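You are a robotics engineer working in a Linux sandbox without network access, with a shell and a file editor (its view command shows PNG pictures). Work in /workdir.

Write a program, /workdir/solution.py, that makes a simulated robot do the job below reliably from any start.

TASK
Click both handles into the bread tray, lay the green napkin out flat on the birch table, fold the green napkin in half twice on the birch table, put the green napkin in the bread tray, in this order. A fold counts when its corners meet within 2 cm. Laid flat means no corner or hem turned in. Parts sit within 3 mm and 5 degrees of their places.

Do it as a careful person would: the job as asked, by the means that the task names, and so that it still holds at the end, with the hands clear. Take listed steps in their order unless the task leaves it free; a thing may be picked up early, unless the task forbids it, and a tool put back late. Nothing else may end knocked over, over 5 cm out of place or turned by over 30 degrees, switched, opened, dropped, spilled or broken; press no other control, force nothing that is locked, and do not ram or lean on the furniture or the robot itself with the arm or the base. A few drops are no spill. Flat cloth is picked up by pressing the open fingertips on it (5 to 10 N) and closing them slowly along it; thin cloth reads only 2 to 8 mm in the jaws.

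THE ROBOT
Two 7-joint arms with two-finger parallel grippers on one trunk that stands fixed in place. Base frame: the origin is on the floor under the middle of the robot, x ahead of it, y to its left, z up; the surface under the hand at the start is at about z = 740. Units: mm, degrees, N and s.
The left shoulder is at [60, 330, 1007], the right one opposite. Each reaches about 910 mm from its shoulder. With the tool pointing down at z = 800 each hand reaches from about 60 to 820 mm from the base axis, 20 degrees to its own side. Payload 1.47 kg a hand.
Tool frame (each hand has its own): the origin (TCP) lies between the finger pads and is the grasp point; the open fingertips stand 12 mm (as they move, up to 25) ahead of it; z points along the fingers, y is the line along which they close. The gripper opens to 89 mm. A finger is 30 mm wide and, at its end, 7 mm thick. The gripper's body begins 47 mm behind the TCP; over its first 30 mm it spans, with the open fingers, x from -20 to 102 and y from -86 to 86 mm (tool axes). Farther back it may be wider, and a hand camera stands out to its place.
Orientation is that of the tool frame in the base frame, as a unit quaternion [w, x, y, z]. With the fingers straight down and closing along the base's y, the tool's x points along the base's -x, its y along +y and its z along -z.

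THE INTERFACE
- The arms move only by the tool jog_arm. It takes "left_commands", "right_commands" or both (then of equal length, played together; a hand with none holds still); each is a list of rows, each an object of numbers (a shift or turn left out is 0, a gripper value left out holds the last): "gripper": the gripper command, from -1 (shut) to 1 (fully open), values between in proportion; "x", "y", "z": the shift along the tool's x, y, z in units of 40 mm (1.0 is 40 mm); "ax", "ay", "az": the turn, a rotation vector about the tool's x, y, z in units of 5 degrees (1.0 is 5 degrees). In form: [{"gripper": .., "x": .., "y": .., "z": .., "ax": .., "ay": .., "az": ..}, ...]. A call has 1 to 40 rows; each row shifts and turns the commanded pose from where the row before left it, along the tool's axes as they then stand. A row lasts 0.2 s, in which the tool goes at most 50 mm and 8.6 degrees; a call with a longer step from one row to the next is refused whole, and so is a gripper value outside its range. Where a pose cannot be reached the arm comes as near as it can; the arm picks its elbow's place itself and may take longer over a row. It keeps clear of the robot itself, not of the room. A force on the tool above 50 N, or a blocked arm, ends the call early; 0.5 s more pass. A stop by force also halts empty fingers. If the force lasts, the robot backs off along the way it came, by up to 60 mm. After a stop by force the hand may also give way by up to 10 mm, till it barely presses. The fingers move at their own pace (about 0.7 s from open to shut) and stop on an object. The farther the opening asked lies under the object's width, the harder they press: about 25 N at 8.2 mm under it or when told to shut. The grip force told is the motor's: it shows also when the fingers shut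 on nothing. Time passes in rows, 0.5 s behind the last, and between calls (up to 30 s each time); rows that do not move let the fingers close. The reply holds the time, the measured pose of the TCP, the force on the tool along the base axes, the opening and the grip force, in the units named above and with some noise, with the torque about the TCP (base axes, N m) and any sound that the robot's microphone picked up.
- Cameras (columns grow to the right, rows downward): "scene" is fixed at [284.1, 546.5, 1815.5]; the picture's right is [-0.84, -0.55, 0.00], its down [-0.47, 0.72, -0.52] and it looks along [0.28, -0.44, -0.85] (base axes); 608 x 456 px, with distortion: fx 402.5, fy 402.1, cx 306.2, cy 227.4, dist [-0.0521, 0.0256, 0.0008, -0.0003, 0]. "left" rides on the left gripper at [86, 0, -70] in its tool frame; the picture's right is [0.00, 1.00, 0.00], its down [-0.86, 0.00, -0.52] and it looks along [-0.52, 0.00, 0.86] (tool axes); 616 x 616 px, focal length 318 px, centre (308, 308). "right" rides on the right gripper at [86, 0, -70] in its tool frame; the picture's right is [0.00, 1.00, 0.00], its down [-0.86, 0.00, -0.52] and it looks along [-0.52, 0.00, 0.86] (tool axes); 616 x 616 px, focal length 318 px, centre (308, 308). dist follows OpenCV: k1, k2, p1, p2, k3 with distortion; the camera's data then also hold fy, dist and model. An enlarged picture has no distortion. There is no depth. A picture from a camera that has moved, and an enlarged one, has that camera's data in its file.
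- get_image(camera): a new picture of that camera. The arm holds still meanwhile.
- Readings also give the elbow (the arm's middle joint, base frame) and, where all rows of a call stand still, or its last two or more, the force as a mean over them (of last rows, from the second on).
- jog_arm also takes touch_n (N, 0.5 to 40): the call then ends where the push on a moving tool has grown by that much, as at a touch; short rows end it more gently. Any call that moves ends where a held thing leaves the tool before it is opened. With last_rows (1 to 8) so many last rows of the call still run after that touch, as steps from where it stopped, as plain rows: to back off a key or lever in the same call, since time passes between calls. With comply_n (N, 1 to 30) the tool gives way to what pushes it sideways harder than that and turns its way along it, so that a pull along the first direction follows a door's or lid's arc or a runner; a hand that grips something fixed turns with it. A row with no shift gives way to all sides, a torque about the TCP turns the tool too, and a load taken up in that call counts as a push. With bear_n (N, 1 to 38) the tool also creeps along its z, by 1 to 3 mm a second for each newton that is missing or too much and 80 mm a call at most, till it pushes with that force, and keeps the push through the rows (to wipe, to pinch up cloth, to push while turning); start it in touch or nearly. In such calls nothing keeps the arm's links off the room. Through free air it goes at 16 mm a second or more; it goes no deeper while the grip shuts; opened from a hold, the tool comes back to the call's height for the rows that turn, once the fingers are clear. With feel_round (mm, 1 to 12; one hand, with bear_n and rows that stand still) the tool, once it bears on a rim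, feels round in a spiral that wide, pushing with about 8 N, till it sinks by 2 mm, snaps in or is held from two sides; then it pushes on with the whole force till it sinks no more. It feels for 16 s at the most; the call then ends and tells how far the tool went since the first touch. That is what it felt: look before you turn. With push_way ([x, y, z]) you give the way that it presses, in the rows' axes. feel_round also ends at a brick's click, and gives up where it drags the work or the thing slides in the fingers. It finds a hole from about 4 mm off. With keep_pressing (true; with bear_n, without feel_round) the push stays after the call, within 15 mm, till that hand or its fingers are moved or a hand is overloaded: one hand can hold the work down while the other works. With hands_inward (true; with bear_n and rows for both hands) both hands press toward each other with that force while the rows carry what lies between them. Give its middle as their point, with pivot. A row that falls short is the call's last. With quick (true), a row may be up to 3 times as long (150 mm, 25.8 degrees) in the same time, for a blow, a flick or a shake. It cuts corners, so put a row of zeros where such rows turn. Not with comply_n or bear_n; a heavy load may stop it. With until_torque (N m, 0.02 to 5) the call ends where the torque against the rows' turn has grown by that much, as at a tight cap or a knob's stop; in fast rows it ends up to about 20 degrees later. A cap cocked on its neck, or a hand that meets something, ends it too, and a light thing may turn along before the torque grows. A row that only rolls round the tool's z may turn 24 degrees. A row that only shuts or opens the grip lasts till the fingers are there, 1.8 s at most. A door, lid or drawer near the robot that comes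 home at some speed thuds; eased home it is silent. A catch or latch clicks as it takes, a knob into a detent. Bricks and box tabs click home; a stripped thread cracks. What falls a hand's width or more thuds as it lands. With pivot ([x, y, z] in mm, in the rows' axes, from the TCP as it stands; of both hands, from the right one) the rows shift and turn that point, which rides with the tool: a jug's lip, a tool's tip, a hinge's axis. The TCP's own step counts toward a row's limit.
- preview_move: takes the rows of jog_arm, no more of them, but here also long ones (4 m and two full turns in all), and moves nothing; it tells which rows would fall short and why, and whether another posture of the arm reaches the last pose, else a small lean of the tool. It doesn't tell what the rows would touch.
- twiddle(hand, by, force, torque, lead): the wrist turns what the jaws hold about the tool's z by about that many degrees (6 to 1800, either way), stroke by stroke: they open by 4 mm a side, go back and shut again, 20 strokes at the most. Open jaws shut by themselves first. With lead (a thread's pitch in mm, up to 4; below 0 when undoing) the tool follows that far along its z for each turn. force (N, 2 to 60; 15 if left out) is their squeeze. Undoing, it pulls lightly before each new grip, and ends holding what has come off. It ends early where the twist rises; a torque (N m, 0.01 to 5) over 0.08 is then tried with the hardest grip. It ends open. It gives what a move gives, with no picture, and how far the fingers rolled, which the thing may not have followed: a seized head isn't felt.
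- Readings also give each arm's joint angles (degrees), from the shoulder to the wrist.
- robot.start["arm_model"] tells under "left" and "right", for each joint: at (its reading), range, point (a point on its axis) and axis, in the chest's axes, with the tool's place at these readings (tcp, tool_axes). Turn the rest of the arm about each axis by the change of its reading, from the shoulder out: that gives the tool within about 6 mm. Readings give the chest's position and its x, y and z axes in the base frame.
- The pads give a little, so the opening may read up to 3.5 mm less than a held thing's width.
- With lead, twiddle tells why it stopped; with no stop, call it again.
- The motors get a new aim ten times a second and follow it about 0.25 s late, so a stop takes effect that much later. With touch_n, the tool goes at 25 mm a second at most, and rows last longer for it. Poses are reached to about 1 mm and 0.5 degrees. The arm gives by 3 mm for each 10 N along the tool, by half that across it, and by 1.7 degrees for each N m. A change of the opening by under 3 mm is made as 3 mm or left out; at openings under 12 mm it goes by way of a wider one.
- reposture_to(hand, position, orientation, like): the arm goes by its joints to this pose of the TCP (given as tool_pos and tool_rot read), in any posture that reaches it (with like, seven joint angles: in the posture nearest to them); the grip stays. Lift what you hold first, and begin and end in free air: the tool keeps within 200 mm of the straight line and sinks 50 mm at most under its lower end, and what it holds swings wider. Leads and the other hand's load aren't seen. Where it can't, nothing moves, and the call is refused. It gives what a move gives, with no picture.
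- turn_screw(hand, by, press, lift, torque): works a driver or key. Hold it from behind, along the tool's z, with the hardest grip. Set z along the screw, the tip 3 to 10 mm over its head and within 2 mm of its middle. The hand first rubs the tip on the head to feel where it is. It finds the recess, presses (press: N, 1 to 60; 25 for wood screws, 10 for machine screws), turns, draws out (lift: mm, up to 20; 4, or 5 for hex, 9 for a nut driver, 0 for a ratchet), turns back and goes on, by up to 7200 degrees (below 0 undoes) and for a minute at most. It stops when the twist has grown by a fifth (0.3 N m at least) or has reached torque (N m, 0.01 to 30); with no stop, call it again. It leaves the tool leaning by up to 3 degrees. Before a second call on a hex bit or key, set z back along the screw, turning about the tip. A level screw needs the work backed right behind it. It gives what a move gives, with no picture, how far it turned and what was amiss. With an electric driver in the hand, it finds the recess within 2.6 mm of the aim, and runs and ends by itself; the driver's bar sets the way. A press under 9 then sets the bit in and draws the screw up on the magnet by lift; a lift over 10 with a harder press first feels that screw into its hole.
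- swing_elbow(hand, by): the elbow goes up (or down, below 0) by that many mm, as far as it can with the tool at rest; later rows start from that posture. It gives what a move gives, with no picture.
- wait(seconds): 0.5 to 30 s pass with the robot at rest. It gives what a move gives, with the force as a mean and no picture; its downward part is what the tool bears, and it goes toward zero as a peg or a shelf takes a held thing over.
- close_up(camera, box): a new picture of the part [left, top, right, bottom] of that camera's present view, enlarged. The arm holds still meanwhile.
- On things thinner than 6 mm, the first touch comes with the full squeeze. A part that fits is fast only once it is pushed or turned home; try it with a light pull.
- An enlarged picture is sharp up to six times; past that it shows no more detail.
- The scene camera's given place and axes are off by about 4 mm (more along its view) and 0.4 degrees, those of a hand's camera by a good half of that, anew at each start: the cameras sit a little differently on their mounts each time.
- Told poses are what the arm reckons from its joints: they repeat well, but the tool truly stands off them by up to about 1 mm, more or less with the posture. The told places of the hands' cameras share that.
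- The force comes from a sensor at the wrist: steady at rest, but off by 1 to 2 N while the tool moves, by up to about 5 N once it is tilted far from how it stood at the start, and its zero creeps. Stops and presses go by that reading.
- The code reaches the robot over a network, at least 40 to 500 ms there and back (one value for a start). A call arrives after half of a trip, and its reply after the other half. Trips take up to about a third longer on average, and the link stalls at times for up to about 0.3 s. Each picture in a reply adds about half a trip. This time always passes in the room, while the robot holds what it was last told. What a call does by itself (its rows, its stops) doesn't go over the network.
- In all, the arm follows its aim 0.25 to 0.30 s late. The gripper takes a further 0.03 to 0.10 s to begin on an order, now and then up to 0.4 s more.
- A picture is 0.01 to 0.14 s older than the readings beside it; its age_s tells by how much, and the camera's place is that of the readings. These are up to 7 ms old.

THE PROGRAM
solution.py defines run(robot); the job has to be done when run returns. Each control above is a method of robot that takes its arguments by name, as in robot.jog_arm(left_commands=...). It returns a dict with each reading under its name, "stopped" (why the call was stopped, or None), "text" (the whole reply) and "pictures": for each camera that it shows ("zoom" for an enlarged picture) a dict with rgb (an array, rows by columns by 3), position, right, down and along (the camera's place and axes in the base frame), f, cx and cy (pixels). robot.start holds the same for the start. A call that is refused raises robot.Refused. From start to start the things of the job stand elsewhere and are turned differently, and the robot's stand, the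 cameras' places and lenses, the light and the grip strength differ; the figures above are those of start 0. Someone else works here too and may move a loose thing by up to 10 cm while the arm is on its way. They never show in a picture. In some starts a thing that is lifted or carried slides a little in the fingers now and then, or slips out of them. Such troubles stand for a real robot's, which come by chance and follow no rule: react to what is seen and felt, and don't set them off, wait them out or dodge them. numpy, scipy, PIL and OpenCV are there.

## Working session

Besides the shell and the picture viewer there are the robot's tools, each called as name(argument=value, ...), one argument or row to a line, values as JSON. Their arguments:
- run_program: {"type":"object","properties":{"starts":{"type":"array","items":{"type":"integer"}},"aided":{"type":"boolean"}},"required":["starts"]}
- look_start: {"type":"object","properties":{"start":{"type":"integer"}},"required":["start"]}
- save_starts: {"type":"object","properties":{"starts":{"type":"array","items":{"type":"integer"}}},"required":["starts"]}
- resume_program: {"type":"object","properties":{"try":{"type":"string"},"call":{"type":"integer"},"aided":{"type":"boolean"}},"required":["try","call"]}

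Start 0 reads:
time: 0.0
left_tool_pos: [446.7, 118.8, 1001.1]
left_tool_rot: [-0.001, 0.0, 1.0, 0.0]
left_ft_force: [0.0, 0.0, 0.0]
left_moment: [0.0, 0.0, 0.0]
left_finger_gap: 88.9
left_gripper_force: 0.1
left_joint angles: [40.7, -6.8, -11.5, 118.5, -1.4, 68.2, -150.3]
left_elbow: [79.0, 327.1, 1304.2]
right_tool_pos: [330.9, -624.9, 981.5]
right_tool_rot: [0.0, 0.0, 1.0, 0.0]
right_ft_force: [0.0, 0.0, 0.0]
right_moment: [0.0, 0.0, 0.0]
right_finger_gap: 88.9
right_gripper_force: 0.0
right_joint angles: [-44.1, -13.7, -3.1, 128.9, -0.8, 64.8, 133.2]
right_elbow: [45.0, -318.8, 1303.8]
chest position: [-0.0, -0.0, 1007.0]
chest axes: [[1.0, 0.0, 0.0], [0.0, 1.0, 0.0], [0.0, 0.0, 1.0]]
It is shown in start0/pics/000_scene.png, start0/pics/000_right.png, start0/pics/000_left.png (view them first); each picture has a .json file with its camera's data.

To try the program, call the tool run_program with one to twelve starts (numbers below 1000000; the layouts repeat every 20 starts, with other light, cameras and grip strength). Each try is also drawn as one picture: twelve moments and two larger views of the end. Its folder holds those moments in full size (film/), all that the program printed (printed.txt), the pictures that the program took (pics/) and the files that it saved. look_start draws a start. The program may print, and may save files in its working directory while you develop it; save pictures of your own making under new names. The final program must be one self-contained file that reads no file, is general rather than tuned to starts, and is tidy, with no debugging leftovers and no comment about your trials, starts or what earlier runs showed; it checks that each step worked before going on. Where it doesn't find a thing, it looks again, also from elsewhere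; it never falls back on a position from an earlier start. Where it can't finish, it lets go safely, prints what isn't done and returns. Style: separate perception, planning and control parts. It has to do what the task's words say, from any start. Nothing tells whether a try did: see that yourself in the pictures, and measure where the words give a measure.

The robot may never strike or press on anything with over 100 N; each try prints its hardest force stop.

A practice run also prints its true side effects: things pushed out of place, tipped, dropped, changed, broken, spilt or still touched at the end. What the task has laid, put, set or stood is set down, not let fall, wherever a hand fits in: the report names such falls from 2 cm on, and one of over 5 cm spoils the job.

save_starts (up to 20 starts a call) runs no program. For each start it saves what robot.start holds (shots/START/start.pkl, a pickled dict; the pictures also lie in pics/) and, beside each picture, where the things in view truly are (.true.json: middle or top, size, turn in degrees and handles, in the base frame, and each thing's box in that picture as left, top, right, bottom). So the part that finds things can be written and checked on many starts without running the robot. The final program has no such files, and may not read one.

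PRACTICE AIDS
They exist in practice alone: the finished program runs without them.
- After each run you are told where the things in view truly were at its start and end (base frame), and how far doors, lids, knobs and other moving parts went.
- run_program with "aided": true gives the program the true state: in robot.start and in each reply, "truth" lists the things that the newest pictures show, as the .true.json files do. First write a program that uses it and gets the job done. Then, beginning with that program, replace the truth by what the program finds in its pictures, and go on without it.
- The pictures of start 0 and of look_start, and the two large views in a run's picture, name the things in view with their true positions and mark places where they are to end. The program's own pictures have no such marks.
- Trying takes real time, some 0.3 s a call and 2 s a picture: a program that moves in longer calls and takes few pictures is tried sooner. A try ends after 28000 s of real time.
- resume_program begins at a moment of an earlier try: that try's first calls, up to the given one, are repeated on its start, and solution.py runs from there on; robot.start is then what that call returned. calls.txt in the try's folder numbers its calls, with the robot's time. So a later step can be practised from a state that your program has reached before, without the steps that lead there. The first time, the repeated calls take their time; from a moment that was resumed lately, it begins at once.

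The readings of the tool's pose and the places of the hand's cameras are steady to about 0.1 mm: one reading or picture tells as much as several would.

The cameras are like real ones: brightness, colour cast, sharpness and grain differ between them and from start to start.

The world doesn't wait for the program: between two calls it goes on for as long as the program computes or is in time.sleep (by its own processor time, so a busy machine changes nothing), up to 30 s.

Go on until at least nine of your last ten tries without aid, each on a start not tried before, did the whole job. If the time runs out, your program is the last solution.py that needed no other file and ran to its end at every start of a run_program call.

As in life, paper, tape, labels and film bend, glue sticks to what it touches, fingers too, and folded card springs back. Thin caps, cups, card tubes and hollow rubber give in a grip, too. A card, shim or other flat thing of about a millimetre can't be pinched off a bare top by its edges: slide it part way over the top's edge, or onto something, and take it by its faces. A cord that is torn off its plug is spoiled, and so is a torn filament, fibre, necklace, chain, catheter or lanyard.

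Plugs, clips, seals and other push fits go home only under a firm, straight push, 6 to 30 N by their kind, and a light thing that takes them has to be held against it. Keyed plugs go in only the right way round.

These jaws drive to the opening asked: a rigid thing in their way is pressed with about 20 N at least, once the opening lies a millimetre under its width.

```bash
cd /workdir; ls -laR . | head -60; cat start0/pics/*.json; nproc; free -g; python3 -V
```

```text
.:
total 16
drwxr-xr-x  4 agent agent 4096 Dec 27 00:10 .
drwxr-xr-x 22 root  root  4096 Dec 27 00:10 ..
drwxr-xr-x  2 agent agent 4096 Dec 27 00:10 pics
drwxr-xr-x  3 agent agent 4096 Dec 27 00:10 start0

./pics:
total 8
drwxr-xr-x 2 agent agent 4096 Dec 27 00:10 .
drwxr-xr-x 4 agent agent 4096 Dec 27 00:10 ..

./start0:
total 12
drwxr-xr-x 3 agent agent 4096 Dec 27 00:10 .
drwxr-xr-x 4 agent agent 4096 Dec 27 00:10 ..
drwxr-xr-x 2 agent agent 4096 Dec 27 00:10 pics

./start0/pics:
total 1344
drwxr-xr-x 2 agent agent   4096 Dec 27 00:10 .
drwxr-xr-x 3 agent agent   4096 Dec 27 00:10 ..
-rw-r--r-- 1 agent agent    187 Jan  1  1970 000_left.json
-rw-r--r-- 1 agent agent 470552 Jan  1  1970 000_left.png
-rw-r--r-- 1 agent agent    195 Jan  1  1970 000_right.json
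-rw-r--r-- 1 agent agent 536478 Jan  1  1970 000_right.png
-rw-r--r-- 1 agent agent    276 Jan  1  1970 000_scene.json
-rw-r--r-- 1 agent agent 344333 Jan  1  1970 000_scene.png
{"position": [362.1, 119.2, 1071.6], "right": [-0.0005, 1.0, 0.0], "down": [0.856, 0.0004, 0.5169], "along": [0.517, 0.0003, -0.856], "f": 317.9, "cx": 308.0, "cy": 308.0, "age_s": 0.032}{"position": [245.2, -624.8, 1051.6], "right": [-0.0019, 1.0, -0.0002], "down": [0.8553, 0.0017, 0.5182], "along": [0.5182, 0.0009, -0.8553], "f": 317.9, "cx": 308.0, "cy": 308.0, "age_s": 0.021}{"position": [284.1, 546.5, 1815.5], "right": [-0.8384, -0.5451, 0.0], "down": [-0.4651, 0.7153, -0.5215], "along": [0.2843, -0.4372, -0.8532], "f": 402.5, "cx": 306.2, "cy": 227.4, "fy": 402.1, "dist": [-0.0521, 0.0256, 0.0008, -0.0003, 0], "model": "radial", "age_s": 0.021}2
               total        used        free      shared  buff/cache   available
Mem:               3           0           3           0           0           3
Swap:              0           0           0
Python 3.13.15
```

View /workdir/start0/pics/000_scene.png

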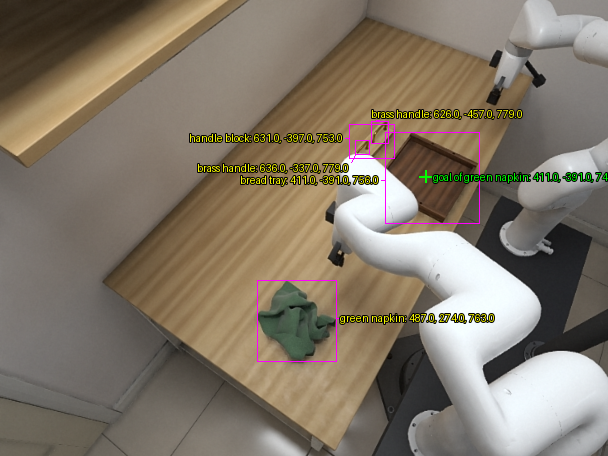

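View /workdir/start0/pics/000_left.png

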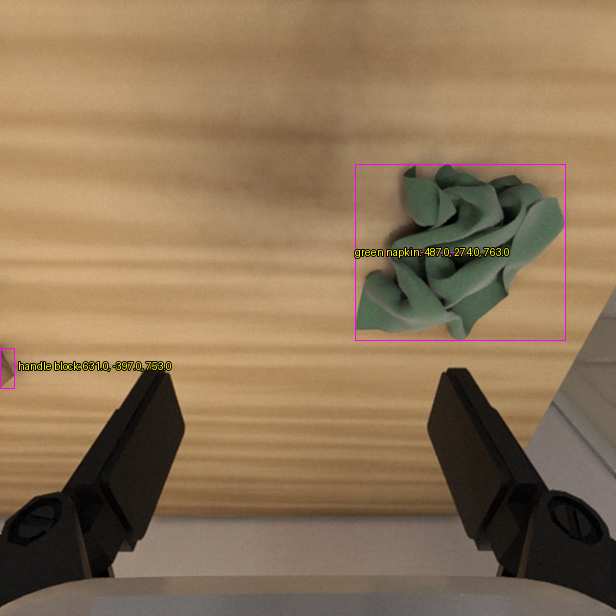

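View /workdir/start0/pics/000_right.png

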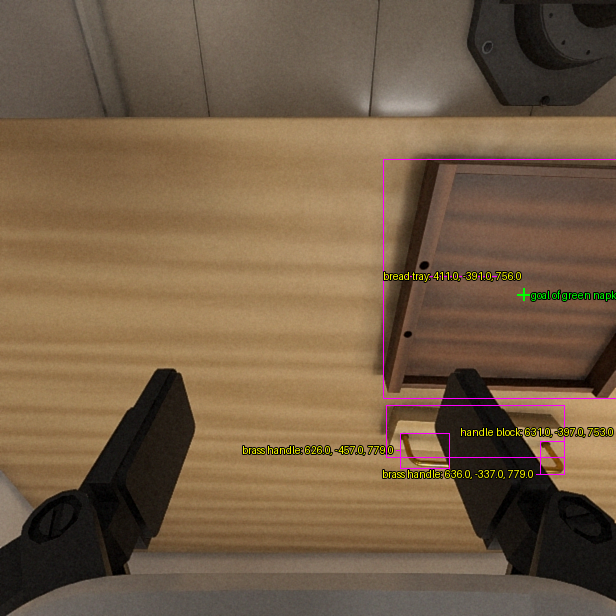

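save_starts(
  starts=[0,1,2,3,4,5,6,7,8,9,10,11,12,13,14,15,16,17,18,19],
)

```text
shots/0: start.pkl, pics/000_scene.true.json, pics/000_right.true.json, pics/000_left.true.json
shots/1: start.pkl, pics/000_scene.true.json, pics/000_right.true.json, pics/000_left.true.json
shots/2: start.pkl, pics/000_scene.true.json, pics/000_right.true.json, pics/000_left.true.json
shots/3: start.pkl, pics/000_scene.true.json, pics/000_right.true.json, pics/000_left.true.json
shots/4: start.pkl, pics/000_scene.true.json, pics/000_right.true.json, pics/000_left.true.json
shots/5: start.pkl, pics/000_scene.true.json, pics/000_right.true.json, pics/000_left.true.json
shots/6: start.pkl, pics/000_scene.true.json, pics/000_right.true.json, pics/000_left.true.json
shots/7: start.pkl, pics/000_scene.true.json, pics/000_right.true.json, pics/000_left.true.json
shots/8: start.pkl, pics/000_scene.true.json, pics/000_right.true.json, pics/000_left.true.json
shots/9: start.pkl, pics/000_scene.true.json, pics/000_right.true.json, pics/000_left.true.json
shots/10: start.pkl, pics/000_scene.true.json, pics/000_right.true.json, pics/000_left.true.json
shots/11: start.pkl, pics/000_scene.true.json, pics/000_right.true.json, pics/000_left.true.json
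shots/12: start.pkl, pics/000_scene.true.json, pics/000_right.true.json, pics/000_left.true.json
shots/13: start.pkl, pics/000_scene.true.json, pics/000_right.true.json, pics/000_left.true.json
shots/14: start.pkl, pics/000_scene.true.json, pics/000_right.true.json, pics/000_left.true.json
shots/15: start.pkl, pics/000_scene.true.json, pics/000_right.true.json, pics/000_left.true.json
shots/16: start.pkl, pics/000_scene.true.json, pics/000_right.true.json, pics/000_left.true.json
shots/17: start.pkl, pics/000_scene.true.json, pics/000_right.true.json, pics/000_left.true.json
shots/18: start.pkl, pics/000_scene.true.json, pics/000_right.true.json, pics/000_left.true.json
shots/19: start.pkl, pics/000_scene.true.json, pics/000_right.true.json, pics/000_left.true.json
```

look_start(
  start=1,
)

```text
time: 0.0
left_tool_pos: [426.4, 180.2, 1052.5]
left_tool_rot: [0.0, 0.0, 1.0, 0.001]
left_ft_force: [0.0, 0.0, 0.0]
left_moment: [0.0, 0.0, 0.0]
left_finger_gap: 88.8
left_gripper_force: 0.1
left_joint angles: [73.0, -23.0, -42.1, 119.0, -15.5, 79.0, -143.8]
left_elbow: [69.9, 415.0, 1292.1]
right_tool_pos: [373.3, -119.7, 1078.8]
right_tool_rot: [0.0, 0.001, 1.0, 0.0]
right_ft_force: [0.0, 0.0, 0.0]
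right_moment: [0.0, 0.0, 0.0]
right_finger_gap: 88.8
right_gripper_force: 0.0
right_joint angles: [56.3, -20.8, -18.3, 118.2, -6.5, 81.8, -139.8]
right_elbow: [41.9, -387.1, 1298.9]
chest position: [-0.1, -0.1, 1006.9]
chest axes: [[1.0, 0.0004, 0.0], [-0.0004, 1.0, 0.0], [0.0, 0.0, 1.0]]
pictures: runs/002_start1/pics/000_scene.png, runs/002_start1/pics/000_right.png, runs/002_start1/pics/000_left.png
```

```bash
cd /workdir; cat shots/0/pics/000_scene.true.json; echo; cat shots/0/pics/000_right.true.json; echo; python3 -c "
import pickle
d=pickle.load(open('shots/0/start.pkl','rb'))
for k,v in d.items():
    if k=='pictures':
        for c,p in v.items(): print(c,{a:(b if a!='rgb' else b.shape) for a,b in p.items()})
    else: print(k,v)
"; pip list 2>/dev/null
```

```text
{"time_s": 0.0, "things": [{"name": "bread tray", "centre": [411.0, -391.0, 756.0], "size": [272.0, 256.0, 32.0], "yaw": -92.0, "tilt": 0, "foot_top_z": [740.0, 772.0], "box": [385, 132, 479, 223]}, {"name": "brass handle", "centre": [626.0, -457.0, 779.0], "size": [12.0, 92.0, 65.0], "yaw": 175.0, "tilt": 0, "foot_top_z": [746.0, 811.0], "box": [371, 121, 388, 143]}, {"name": "brass handle", "centre": [636.0, -337.0, 779.0], "size": [12.0, 92.0, 65.0], "yaw": 175.0, "tilt": 0, "foot_top_z": [746.0, 811.0], "box": [355, 140, 369, 154]}, {"name": "green napkin", "centre": [487.0, 274.0, 763.0], "corners": [[409.0, 208.0, 760.0], [592.0, 179.0, 741.0], [591.0, 320.0, 749.0], [429.0, 353.0, 760.0]], "top_z": 807.0, "own_corners": [[402.0, 223.0, 741.0], [449.0, 339.0, 741.0], [429.0, 309.0, 795.0], [592.0, 179.0, 741.0]], "lies_open": 0.22, "box": [257, 280, 336, 361]}, {"name": "bread tray", "top": [411.0, -391.0, 748.0], "size": [242.0, 240.0], "yaw": -92.0}, {"name": "handle block", "centre": [631.0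, -397.0, 753.0], "size": [230.0, 60.0, 26.0], "yaw": -95.0, "tilt": 0, "foot_top_z": [740.0, 766.0], "box": [349, 124, 394, 158]}]}
{"time_s": 0.0, "things": [{"name": "bread tray", "centre": [411.0, -391.0, 756.0], "size": [272.0, 256.0, 32.0], "yaw": -92.0, "tilt": 0, "foot_top_z": [740.0, 772.0], "box": [383, 159, 616, 398]}, {"name": "brass handle", "centre": [626.0, -457.0, 779.0], "size": [12.0, 92.0, 65.0], "yaw": 175.0, "tilt": 0, "foot_top_z": [746.0, 811.0], "box": [400, 433, 449, 468]}, {"name": "brass handle", "centre": [636.0, -337.0, 779.0], "size": [12.0, 92.0, 65.0], "yaw": 175.0, "tilt": 0, "foot_top_z": [746.0, 811.0], "box": [540, 441, 564, 474]}, {"name": "green napkin", "centre": [487.0, 274.0, 763.0], "corners": [[409.0, 208.0, 760.0], [592.0, 179.0, 741.0], [591.0, 320.0, 749.0], [429.0, 353.0, 760.0]], "top_z": 807.0, "own_corners": [[402.0, 223.0, 741.0], [449.0, 339.0, 741.0], [429.0, 309.0, 795.0], [592.0, 179.0, 741.0]], "lies_open": 0.22}, {"name": "bread tray", "top": [411.0, -391.0, 748.0], "size": [242.0, 240.0], "yaw": -92.0}, {"name": "handle block", "centre": [631.0, -397.0, 753.0], "size": [230.0, 60.0, 26.0], "yaw": -95.0, "tilt": 0, "foot_top_z": [740.0, 766.0], "box": [386, 405, 564, 457]}]}
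stopped None
text time: 0.0
left_tool_pos: [446.7, 118.8, 1001.1]
left_tool_rot: [-0.001, 0.0, 1.0, 0.0]
left_ft_force: [0.0, 0.0, 0.0]
left_moment: [0.0, 0.0, 0.0]
left_finger_gap: 88.9
left_gripper_force: 0.1
left_joint angles: [40.7, -6.8, -11.5, 118.5, -1.4, 68.2, -150.3]
left_elbow: [79.0, 327.1, 1304.2]
right_tool_pos: [330.9, -624.9, 981.5]
right_tool_rot: [0.0, 0.0, 1.0, 0.0]
right_ft_force: [0.0, 0.0, 0.0]
right_moment: [0.0, 0.0, 0.0]
right_finger_gap: 88.9
right_gripper_force: 0.0
right_joint angles: [-44.1, -13.7, -3.1, 128.9, -0.8, 64.8, 133.2]
right_elbow: [45.0, -318.8, 1303.8]
chest position: [-0.0, -0.0, 1007.0]
chest axes: [[1.0, 0.0, 0.0], [0.0, 1.0, 0.0], [0.0, 0.0, 1.0]]
time 0.0
left_tool_pos [446.7, 118.8, 1001.1]
left_tool_rot [-0.001, 0.0, 1.0, 0.0]
left_ft_force [0.0, 0.0, 0.0]
left_moment [0.0, 0.0, 0.0]
left_finger_gap 88.9
left_gripper_force 0.1
left_joint angles [40.7, -6.8, -11.5, 118.5, -1.4, 68.2, -150.3]
left_elbow [79.0, 327.1, 1304.2]
right_tool_pos [330.9, -624.9, 981.5]
right_tool_rot [0.0, 0.0, 1.0, 0.0]
right_ft_force [0.0, 0.0, 0.0]
right_moment [0.0, 0.0, 0.0]
right_finger_gap 88.9
right_gripper_force 0.0
right_joint angles [-44.1, -13.7, -3.1, 128.9, -0.8, 64.8, 133.2]
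right_elbow [45.0, -318.8, 1303.8]
chest position [-0.0, -0.0, 1007.0]
chest axes [[1.0, 0.0, 0.0], [0.0, 1.0, 0.0], [0.0, 0.0, 1.0]]
scene {'position': array([ 284.1,  546.5, 1815.5]), 'right': array([-0.8384, -0.5451,  0.    ]), 'down': array([-0.4651,  0.7153, -0.5215]), 'along': array([ 0.2843, -0.4372, -0.8532]), 'f': 402.5, 'cx': 306.2, 'cy': 227.4, 'fy': 402.1, 'dist': array([-0.0521,  0.0256,  0.0008, -0.0003,  0.    ]), 'model': 'radial', 'age_s': 0.021, 'rgb': (456, 608, 3)}
right {'position': array([ 245.2, -624.8, 1051.6]), 'right': array([-1.9e-03,  1.0e+00, -2.0e-04]), 'down': array([0.8553, 0.0017, 0.5182]), 'along': array([ 0.5182,  0.0009, -0.8553]), 'f': 317.9, 'cx': 308.0, 'cy': 308.0, 'age_s': 0.021, 'rgb': (616, 616, 3)}
left {'position': array([ 362.1,  119.2, 1071.6]), 'right': array([-5.e-04,  1.e+00,  0.e+00]), 'down': array([8.560e-01, 4.000e-04, 5.169e-01]), 'along': array([ 5.17e-01,  3.00e-04, -8.56e-01]), 'f': 317.9, 'cx': 308.0, 'cy': 308.0, 'age_s': 0.032, 'rgb': (616, 616, 3)}
arm_model {'left': {'at': [40.72, -6.76, -11.54, 118.53, -1.43, 68.18, -150.25], 'range': [[-175.0, 175.0], [-116.0, 118.0], [-175.0, 175.0], [-3.0, 181.0], [-175.0, 175.0], [-95.0, 178.0], [-175.0, 175.0]], 'point': [[60.0, 330.0, 0.0], [60.0, 330.0, 0.0], [33.9, 352.5, 291.0], [79.4, 327.1, 297.0], [381.2, 156.5, 241.1], [381.2, 156.5, 241.1], [447.1, 118.8, 144.0]], 'axis': [[0.0, 0.0, -1.0], [0.6524, 0.7579, 0.0], [0.0892, -0.0768, -0.9931], [0.4886, 0.8722, -0.0235], [-0.8051, 0.4611, 0.3731], [0.4969, 0.8678, -0.0003], [0.0015, -0.0004, 1.0]], 'slides': [False, False, False, False, False, False, False], 'tcp': [446.8, 118.9, -5.8], 'tool_axes': [[-1.0, 0.0008, 0.0015], [0.0008, 1.0, 0.0004], [-0.0015, 0.0004, -1.0]]}, 'right': {'at': [-44.08, -13.7, -3.1, 128.89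, -0.81, 64.8, 133.21], 'range': [[-175.0, 175.0], [-116.0, 118.0], [-175.0, 175.0], [-3.0, 181.0], [-175.0, 175.0], [-95.0, 178.0], [-175.0, 175.0]], 'point': [[60.0, -330.0, 0.0], [60.0, -330.0, 0.0], [10.1, -281.7, 284.7], [44.8, -319.2, 297.1], [278.9, -569.7, 221.3], [278.9, -569.7, 221.3], [331.0, -625.0, 124.3]], 'axis': [[0.0, 0.0, 1.0], [0.6956, 0.7184, 0.0], [-0.1702, 0.1648, 0.9715], [0.7323, 0.6808, 0.0128], [0.62, -0.6589, -0.4259], [0.7283, 0.6853, 0.0], [0.0, 0.0, -1.0]], 'slides': [False, False, False, False, False, False, False], 'tcp': [331.0, -625.0, -25.5], 'tool_axes': [[-1.0, -0.0007, 0.0], [-0.0007, 1.0, 0.0], [0.0, 0.0, -1.0]]}}
```

```bash
cd /workdir; mkdir -p dev tmp; python3 -c "
from PIL import Image, ImageDraw
import pickle
for part in range(2):
    W=Image.new('RGB',(608*4,456*3))
    for i in range(10):
        s=part*10+i
        d=pickle.load(open(f'shots/{s}/start.pkl','rb'))
        im=Image.fromarray(d['pictures']['scene']['rgb']); ImageDraw.Draw(im).text((5,5),str(s),fill=(255,0,0),font_size=30)
        W.paste(im,((i%4)*608,(i//4)*456))
    W.resize((608*4*3//4,456*3*3//4),Image.LANCZOS).save(f'tmp/m{part}.png')
"
```

```text
(no output)
```

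View /workdir/tmp/m0.png

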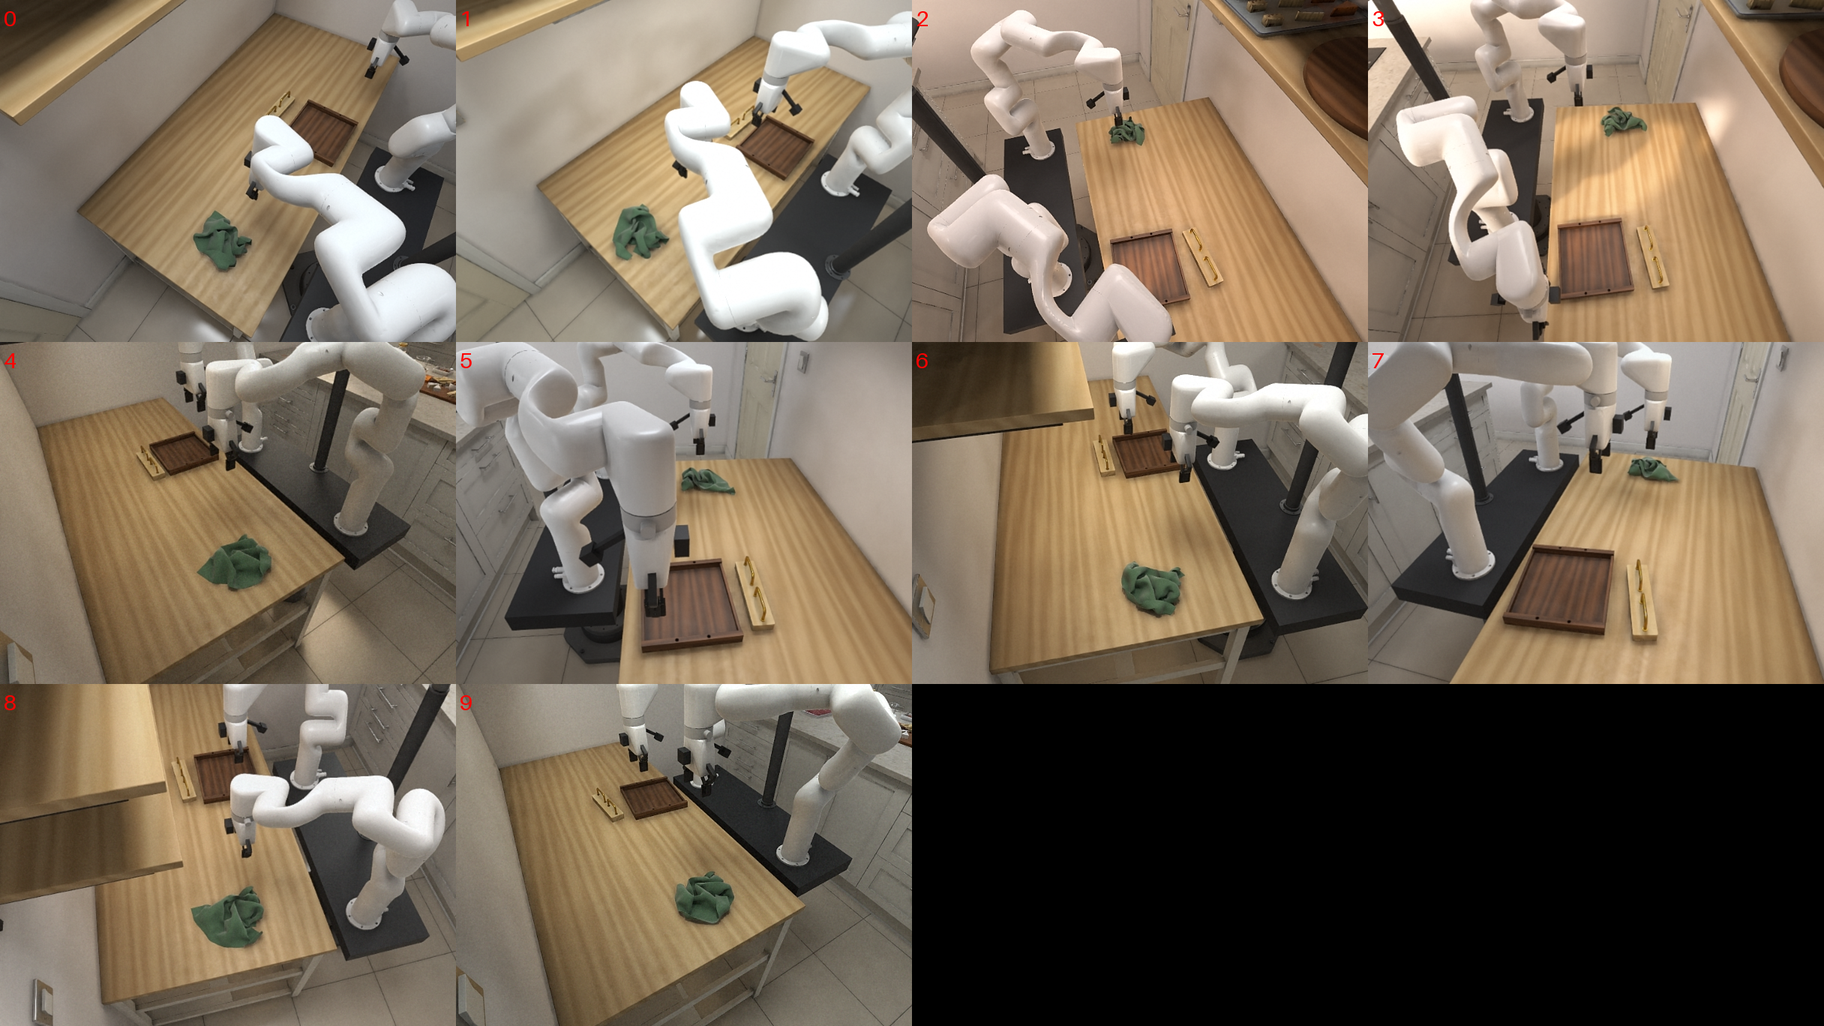

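View /workdir/tmp/m1.png

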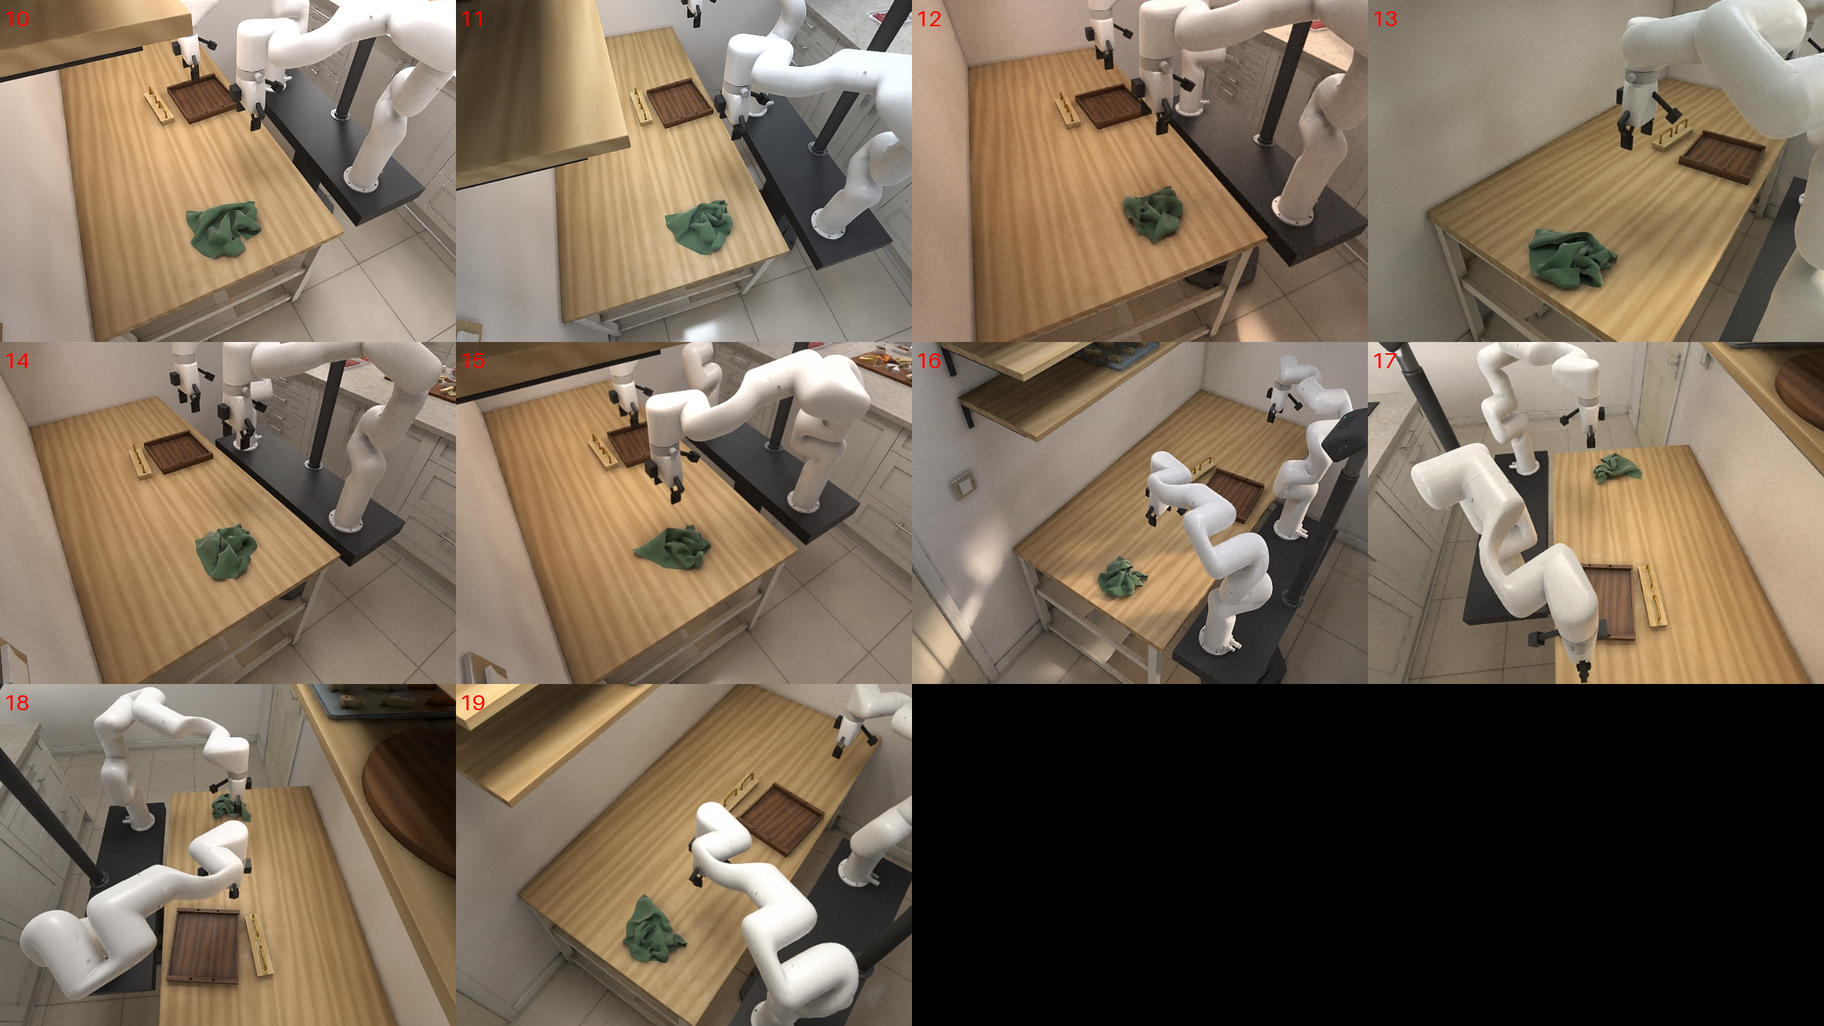

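```bash
cd /workdir; python3 -c "
import json,pickle
import numpy as np
for s in range(20):
    d=pickle.load(open(f'shots/{s}/start.pkl','rb'))
    t=json.load(open(f'shots/{s}/pics/000_scene.true.json'))['things']
    o=[]
    for x in t:
        if 'corners' in x: o.append('nap %s top%d'%([int(v) for v in x['centre']],x['top_z']))
        elif 'top' in x: pass
        else: o.append('%s %s %s %d'%(x['name'][-5:],[int(v) for v in x['centre']],[int(v) for v in x['size']],x['yaw']))
    print(s,' | '.join(o))
    print('    L',d['left_tool_pos'],'R',d['right_tool_pos'],'cam',d['pictures']['scene']['position'],d['pictures']['scene']['f'],d['pictures']['left']['f'])
"; python3 -m pip list 2>/dev/null; python3 -c "
import cv2,scipy,numpy,PIL;print(cv2.__version__,scipy.__version__,numpy.__version__,PIL.__version__)"; which gcc g++ cc clang; python3 -c "import torch" ; python3 -c "import mujoco"; python3 -c "import matplotlib"; python3 -c "import numba"
```

```text
0  tray [411, -391, 756] [272, 256, 32] -92 | andle [626, -457, 779] [12, 92, 65] 175 | andle [636, -337, 779] [12, 92, 65] 175 | nap [487, 274, 763] top807 | block [631, -397, 753] [230, 60, 26] -95
    L [446.7, 118.8, 1001.1] R [330.9, -624.9, 981.5] cam [ 284.1  546.5 1815.5] 402.5 317.9
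1  tray [364, -325, 756] [272, 256, 32] -89 | andle [565, -394, 779] [12, 92, 65] 179 | andle [568, -274, 779] [12, 92, 65] 179 | nap [505, 382, 761] top806 | block [566, -334, 753] [230, 60, 26] -91
    L [426.4, 180.2, 1052.5] R [373.3, -119.7, 1078.8] cam [  89.7  591.  1754.7] 384.9 317.9
2  tray [408, -388, 756] [272, 256, 32] -95 | andle [631, -459, 779] [12, 92, 65] -175 | andle [620, -339, 779] [12, 92, 65] -175 | nap [501, 321, 761] top806
    L [432.2, 165.3, 1037.2] R [331.2, -624.7, 1075.2] cam [ 314.1 -656.5 1820.3] 366.4 317.9
3  tray [419, -475, 756] [272, 256, 32] -86 | andle [643, -544, 779] [12, 92, 65] -173 | andle [630, -425, 779] [12, 92, 65] -173 | nap [584, 226, 761] top805
    L [389.7, 37.0, 1089.4] R [282.0, -663.3, 980.6] cam [ 422.2 -776.1 1737.7] 351.2 317.9
4  tray [387, -450, 756] [272, 256, 32] -91 | andle [566, -495, 779] [12, 92, 65] -180 | andle [566, -375, 779] [12, 92, 65] -180 | nap [505, 253, 759] top796 | block [566, -435, 753] [230, 60, 26] -90
    L [459.1, 59.0, 1023.2] R [406.0, -221.9, 1089.6] cam [ 842.3  725.3 1531. ] 382.9 317.9
5  tray [371, -448, 756] [272, 256, 32] -88 | andle [566, -495, 779] [12, 92, 65] -180 | andle [566, -375, 779] [12, 92, 65] -180 | nap [489, 204, 760] top810
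    L [456.9, 73.3, 984.5] R [300.6, -649.9, 1066.8] cam [ 323.5 -985.1 1474.1] 409.9 317.9
6  tray [365, -438, 756] [272, 256, 32] -87 | andle [558, -503, 779] [12, 92, 65] -179 | andle [555, -383, 779] [12, 92, 65] -179 | nap [496, 260, 759] top797 | block [557, -443, 753] [230, 60, 26] -89
    L [383.5, 80.0, 1068.6] R [482.8, -276.8, 1014.9] cam [ 690.3 1001.9 1828.5] 552.0 317.9
7  tray [359, -350, 756] [272, 256, 32] -84 | andle [586, -410, 779] [12, 92, 65] -167 | andle [559, -293, 779] [12, 92, 65] -167 | nap [513, 373, 761] top799 | block [573, -351, 753] [230, 60, 26] -77
    L [529.3, 170.2, 979.8] R [424.4, -184.6, 1067.2] cam [ 595.9 -906.5 1444.9] 425.7 317.9
8  tray [389, -426, 756] [272, 256, 32] -91 | andle [587, -496, 779] [12, 92, 65] -176 | andle [579, -376, 779] [12, 92, 65] -176 | nap [499, 232, 759] top801 | block [583, -436, 753] [230, 60, 26] -86
    L [452.1, 97.6, 1001.2] R [396.3, -238.7, 1070.6] cam [ 636.8  767.  2044.9] 525.1 317.9
9  tray [356, -317, 756] [272, 256, 32] -96 | andle [582, -409, 779] [12, 92, 65] -175 | andle [571, -289, 779] [12, 92, 65] -175 | nap [470, 330, 760] top800 | block [576, -349, 753] [230, 60, 26] -85
    L [423.5, 187.0, 1085.6] R [468.1, -159.9, 1022.2] cam [ 840.8  837.2 1525.1] 390.5 317.9
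10  tray [424, -365, 756] [272, 256, 32] -86 | andle [641, -438, 779] [12, 92, 65] -174 | andle [629, -319, 779] [12, 92, 65] -174 | nap [582, 310, 760] top802 | block [635, -379, 753] [230, 60, 26] -84
    L [443.3, 132.0, 1021.9] R [501.1, -242.4, 984.6] cam [ 780.7  754.5 1613.4] 397.6 317.9
11  tray [415, -474, 756] [272, 256, 32] -84 | andle [611, -550, 779] [12, 92, 65] -177 | andle [606, -431, 779] [12, 92, 65] -177 | nap [498, 195, 760] top799
    L [388.9, 45.2, 1089.1] R [281.1, -663.7, 1062.9] cam [ 694.9  592.5 1725.9] 373.7 317.9
12  tray [379, -484, 756] [272, 256, 32] -84 | andle [583, -563, 779] [12, 92, 65] -179 | andle [581, -443, 779] [12, 92, 65] -179 | nap [462, 168, 761] top803 | block [582, -503, 753] [230, 60, 26] -89
    L [450.2, 109.3, 1045.2] R [445.8, -319.7, 1038.4] cam [ 755.3  734.  1498.9] 419.8 317.9
13  tray [417, -434, 756] [272, 256, 32] -87 | andle [632, -511, 779] [12, 92, 65] 174 | andle [644, -391, 779] [12, 92, 65] 174 | nap [544, 309, 759] top802
    L [510.1, 90.4, 1022.9] R [306.7, -645.7, 1049.5] cam [ 127.7  784.9 1434.3] 467.8 317.9
14  tray [388, -451, 756] [272, 256, 32] -92 | andle [576, -509, 779] [12, 92, 65] 172 | andle [592, -390, 779] [12, 92, 65] 172 | nap [507, 203, 761] top804 | block [584, -450, 753] [230, 60, 26] -98
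    L [387.4, 59.0, 1065.1] R [403.6, -225.6, 1078.0] cam [ 846.5  725.2 1528.3] 383.3 317.9
15  tray [423, -367, 756] [272, 256, 32] -95 | andle [616, -445, 779] [12, 92, 65] -180 | andle [616, -325, 779] [12, 92, 65] -180 | nap [587, 259, 761] top798 | block [616, -385, 753] [230, 60, 26] -90
    L [596.3, 193.0, 980.4] R [523.2, -220.1, 986.3] cam [ 885.2  737.8 1583.6] 386.5 317.9
16  tray [377, -364, 756] [272, 256, 32] -84 | andle [576, -464, 779] [12, 92, 65] 170 | andle [597, -346, 779] [12, 92, 65] 170 | nap [498, 325, 761] top804
    L [432.5, 165.5, 1039.6] R [332.8, -623.5, 1087.7] cam [-165.6 1088.5 2225. ] 575.1 317.9
17  tray [361, -442, 756] [272, 256, 32] -99 | andle [556, -507, 779] [12, 92, 65] 179 | andle [558, -387, 779] [12, 92, 65] 179 | nap [505, 249, 759] top804 | block [557, -447, 753] [230, 60, 26] -91
    L [384.3, 75.9, 1088.6] R [300.2, -651.0, 1044.9] cam [ 322.6 -795.  1712.3] 357.0 317.9
18  tray [364, -324, 756] [272, 256, 32] -97 | andle [571, -401, 779] [12, 92, 65] -175 | andle [560, -282, 779] [12, 92, 65] -175 | nap [512, 380, 760] top804 | block [566, -342, 753] [230, 60, 26] -85
    L [530.1, 186.1, 984.4] R [478.0, -194.4, 994.2] cam [ 432.6 -603.9 1779.1] 350.3 317.9
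19  tray [417, -389, 756] [272, 256, 32] -97 | andle [621, -461, 779] [12, 92, 65] 175 | andle [631, -342, 779] [12, 92, 65] 175 | nap [526, 321, 759] top800
    L [437.8, 149.2, 1040.6] R [331.5, -625.2, 1009.5] cam [ 124.5  701.1 2095.2] 554.6 317.9
4.12.0 1.16.1 2.3.5 12.3.0which: no gcc in (/usr/local/sbin:/usr/local/bin:/usr/sbin:/usr/bin:/sbin:/bin)
which: no g++ in (/usr/local/sbin:/usr/local/bin:/usr/sbin:/usr/bin:/sbin:/bin)
which: no cc in (/usr/local/sbin:/usr/local/bin:/usr/sbin:/usr/bin:/sbin:/bin)
which: no clang in (/usr/local/sbin:/usr/local/bin:/usr/sbin:/usr/bin:/sbin:/bin)
Traceback (most recent call last):
  File "<string>", line 1, in <module>
    import torch
ModuleNotFoundError: No module named 'torch'
Traceback (most recent call last):
  File "<string>", line 1, in <module>
    import matplotlib
ModuleNotFoundError: No module named 'matplotlib'
Traceback (most recent call last):
  File "<string>", line 1, in <module>
    import numba
ModuleNotFoundError: No module named 'numba'
```

```bash
cd /workdir; cat > dev/base.py <<'EOF'
import math, time, pickle
import cv2
import numpy as np
from scipy.spatial.transform import Rotation

SHOULDER = {"left": np.array([60., 330., 1007.]), "right": np.array([60., -330., 1007.])}
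UP = np.array([0., 0., 1.])

def rot(axis, deg):
    axis = np.asarray(axis, float)
    return Rotation.from_rotvec(axis / np.linalg.norm(axis) * math.radians(deg)).as_matrix()

def tool_axes(yaw, pitch=0., roll=0.):
    return rot(UP, yaw) @ np.diag([-1., 1., -1.]) @ rot([0, 1, 0], pitch) @ rot([1, 0, 0], roll)

class Bot:
    def __init__(self, robot):
        self.robot = robot
        self.r = robot.start
        self.n = 0
    def take(self, r):
        if "left_tool_pos" in r: self.r = r
        return r
    def pose(self, h):
        w, x, y, z = self.r[h + "_tool_rot"]
        return np.array(self.r[h + "_tool_pos"], float), Rotation.from_quat([x, y, z, w]).as_matrix()
    def ypr(self, h):
        p, R = self.pose(h)
        M = R @ np.diag([-1., 1., -1.])
        yaw, pitch, roll = Rotation.from_matrix(M).as_euler("ZYX", degrees=True)
        d = p - SHOULDER[h]
        j7 = self.r[h + "_joint angles"][6]
        guess = math.degrees(math.atan2(d[1], d[0])) + 180 + (j7 if h == "left" else -j7)
        yaw += 360 * round((guess - yaw) / 360)
        return np.array([yaw, pitch, -roll])
    def state(self, h):
        return np.r_[self.pose(h)[0], self.ypr(h)]
    def rows(self, h, states, grips=None):
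        p, R = self.pose(h)
        out = []
        for i, s in enumerate(states):
            q, Q = np.array(s[:3]), tool_axes(*s[3:6])
            d = R.T @ (q - p) / 40
            a = Rotation.from_matrix(R.T @ Q).as_rotvec(degrees=True) / 5
            row = dict(zip(("x", "y", "z", "ax", "ay", "az"), map(float, np.r_[d, a])))
            if grips is not None and grips[i] is not None: row["gripper"] = float(grips[i])
            out.append(row)
            p, R = q, Q
        return out
    def follow(self, paths, grips={}, **kw):
        n = len(next(iter(paths.values())))
        for i in range(0, n, 40):
            args = {h + "_commands": self.rows(h, s[i:i + 40], None if h not in grips else grips[h][i:i + 40]) for h, s in paths.items()}
            r = self.take(self.robot.jog_arm(**args, **kw))
            if r["stopped"]:
                print("STOP", r["stopped"])
                break
        return r
    def go(self, goals, step=40., turn=8., grip={}, hold=0, **kw):
        n = 1
        S = {}
        for h, g in goals.items():
            s = self.state(h)
            g = np.array(list(g) + [0.] * (6 - len(g)), float)
            S[h] = (s, g)
            n = max(n, math.ceil(np.linalg.norm(g[:3] - s[:3]) / step), math.ceil(np.linalg.norm(g[3:] - s[3:]) / turn))
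        paths = {h: [s + (g - s) * min(1, (i + 1) / n) for i in range(n + hold)] for h, (s, g) in S.items()}
        return self.follow(paths, {h: [v] * (n + hold) for h, v in grip.items()}, **kw)
    def grip(self, h, v, n=1, **kw):
        return self.take(self.robot.jog_arm(**{h + "_commands": [{"gripper": float(v)}] * n}, **kw))
    def pic(self, cam):
        r = self.take(self.robot.get_image(camera=cam))
        return r["pictures"][cam]
    def zoom(self, cam, box):
        r = self.take(self.robot.close_up(camera=cam, box=[int(v) for v in box]))
        return r["pictures"]["zoom"]
    def show(self, tag=""):
        r = self.r
        print(tag, "t=%.1f" % r["time"], *["| %s %s F%s gap %.1f gf %.1f" % (h[0], np.round(self.state(h), 1).tolist(), r[h + "_ft_force"], r[h + "_finger_gap"], r[h + "_gripper_force"]) for h in ("left", "right")])
    def things(self, name):
        return [t for t in self.r["truth"] if t["name"] == name] if isinstance(self.r["truth"], list) else [t for t in self.r["truth"]["things"] if t["name"] == name]

def project(pic, P):
    d = np.asarray(P, float) - pic["position"]
    z = d @ pic["along"]
    return np.stack([pic["cx"] + pic["f"] * (d @ pic["right"]) / z, pic["cy"] + pic.get("fy", pic["f"]) * (d @ pic["down"]) / z], -1)
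EOF
cat > dev/e1.py <<'EOF'
def run(robot):
    b = Bot(robot)
    print(robot.start.keys(), robot.start["truth"])
    b.show()
    T = robot.start["truth"]
    T = T if isinstance(T, list) else T["things"]
    tray = [t for t in T if t["name"] == "bread tray"][0]
    hs = [t for t in T if t["name"] == "brass handle"]
    t0 = time.time()
    r = b.go({"right": [480, -400, 1000, 180, -20], "left": [480, 250, 1000, 180, -20]})
    print(r["text"], r.keys(), r.get("pictures", {}).keys(), time.time() - t0)
    b.show()
    b.pic("right"); b.pic("left"); b.pic("scene")
    c = hs[0]["centre"]
    r = b.go({"right": [c[0], c[1], 880, 270, 0]})
    b.show()
    p = b.pic("right")
    u = project(p, c)
    z = b.zoom("right", [u[0] - 100, u[1] - 100, u[0] + 100, u[1] + 100])
    print({k: (v if k != "rgb" else v.shape) for k, v in z.items()})
    print(b.r["text"])
    c = tray["centre"]
    r = b.go({"right": [c[0], c[1] - 128, 880, 270, 0]})
    b.show()
    p = b.pic("right")
    u = project(p, [c[0], c[1] - 128, 772])
    z = b.zoom("right", [u[0] - 100, u[1] - 100, u[0] + 100, u[1] + 100])
    print(time.time() - t0)
EOF
cat dev/base.py dev/e1.py > solution.py
```

```text
(no output)
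```

run_program(
  starts=[0],
  aided=true,
)

```text
start 0: the program ran to its end; ended at 13 s after 10 calls; force stops 0; side effects: none; picture: runs/003_start0/film.png
truly, at the start (base frame, mm): bread tray middle [411.0, -391.0, 756.0], turned -92.0 degrees; brass handle middle [626.0, -457.0, 779.0], turned 175.0 degrees; brass handle middle [636.0, -337.0, 779.0], turned 175.0 degrees; green napkin middle [487.0, 274.0, 763.0], its own corners [[402.0, 223.0, 741.0], [449.0, 339.0, 741.0], [429.0, 309.0, 795.0], [592.0, 179.0, 741.0]], 22% lying open; bread tray top [411.0, -391.0, 748.0], turned -92.0 degrees; handle block middle [631.0, -397.0, 753.0], turned -95.0 degrees
truly, at the end (base frame, mm): bread tray middle [411.0, -391.0, 756.0], turned -92.0 degrees; brass handle middle [626.0, -457.0, 779.0], turned 175.0 degrees; brass handle middle [636.0, -337.0, 779.0], turned 175.0 degrees; green napkin middle [487.0, 274.0, 763.0], its own corners [[402.0, 223.0, 741.0], [449.0, 339.0, 741.0], [429.0, 309.0, 795.0], [592.0, 179.0, 741.0]], 22% lying open; birch table top [646.0, -330.0, 740.0], turned -90.0 degrees; bread tray top [411.0, -391.0, 748.0], turned -92.0 degrees; handle block middle [631.0, -397.0, 753.0], turned -95.0 degrees
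right_ft_force: [1.1, -0.3, -0.4]
right_moment: [0.04, 0.17, 0.0]
right_finger_gap: 88.9
right_gripper_force: 0.0
right_joint angles: [-11.5, 7.1, 3.8, 101.2, -3.2, 91.6, -7.1]
right_elbow: [147.1, -343.8, 1291.1]
left joints allow a turn about the tool's z of: [180.0, -170.0]
right joints allow a turn about the tool's z of: [180.0, -170.0]
chest position: [-0.0, -0.0, 1007.0]
chest axes: [[1.0, 0.0, 0.0], [0.0, 1.0, 0.0], [0.0, 0.0, 1.0]] dict_keys(['stopped', 'text', 'time', 'left_tool_pos', 'left_tool_rot', 'left_ft_force', 'left_moment', 'left_finger_gap', 'left_gripper_force', 'left_joint angles', 'left_elbow', 'right_tool_pos', 'right_tool_rot', 'right_ft_force', 'right_moment', 'right_finger_gap', 'right_gripper_force', 'right_joint angles', 'right_elbow', "left joints allow a turn about the tool's z of", "right joints allow a turn about the tool's z of", 'chest position', 'chest axes', 'truth', 'pictures']) dict_keys([]) 5.888428449630737
 t=5.3 | l [480.6, 250.0, 1000.4, 180.2, -20.1, 0.0] F[0.3, 0.0, 0.2] gap 88.9 gf 0.0 | r [479.9, -400.2, 999.8, 180.0, -20.0, -0.1] F[1.1, -0.3, -0.4] gap 88.9 gf 0.0
 t=9.3 | l [480.6, 250.2, 1000.5, 180.1, -20.1, 0.1] F[0.1, 0.4, -0.2] gap 88.9 gf 0.0 | r [626.5, -456.9, 881.2, 270.1, 0.1, -0.4] F[0.0, -0.1, 0.4] gap 88.9 gf 0.0
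{'position': array([ 625.9, -370.7,  950.7]), 'right': array([1.0e+00, 3.0e-04, 7.8e-03]), 'down': array([-0.0038, -0.8567,  0.5158]), 'along': array([ 0.0068, -0.5158, -0.8567]), 'f': 979.1, 'cx': 317.2, 'cy': 385.0, 'age_s': 0.026, 'rgb': (616, 616, 3)}
time: 9.3
left_tool_pos: [480.6, 250.2, 1000.5]
left_tool_rot: [-0.001, 0.985, 0.001, -0.175]
left_ft_force: [0.1, 0.4, -0.2]
left_moment: [-0.06, 0.03, 0.02]
left_finger_gap: 88.9
left_gripper_force: 0.0
left_joint angles: [21.2, 7.8, -13.1, 100.5, 4.4, 91.9, 7.4]
left_elbow: [147.8, 308.0, 1290.1]
right_tool_pos: [626.5, -456.9, 881.2]
right_tool_rot: [0.002, 0.707, 0.708, 0.003]
right_ft_force: [0.0, -0.1, 0.4]
right_moment: [0.01, 0.0, 0.0]
right_finger_gap: 88.9
right_gripper_force: 0.0
right_joint angles: [-22.2, 26.0, 11.2, 97.4, -5.6, 56.9, -99.1]
right_elbow: [226.0, -386.1, 1248.0]
right joints allow a turn about the tool's z of: [310.0, -100.0]
chest position: [-0.0, -0.0, 1007.0]
chest axes: [[1.0, 0.0, 0.0], [0.0, 1.0, 0.0], [0.0, 0.0, 1.0]]
 t=11.9 | l [480.7, 250.1, 1000.4, 180.1, -20.1, 0.1] F[0.1, 0.0, -0.3] gap 88.9 gf 0.0 | r [411.0, -517.6, 880.4, 269.9, 0.1, 0.1] F[0.4, 0.2, 0.1] gap 88.9 gf 0.0
21.735830307006836
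```

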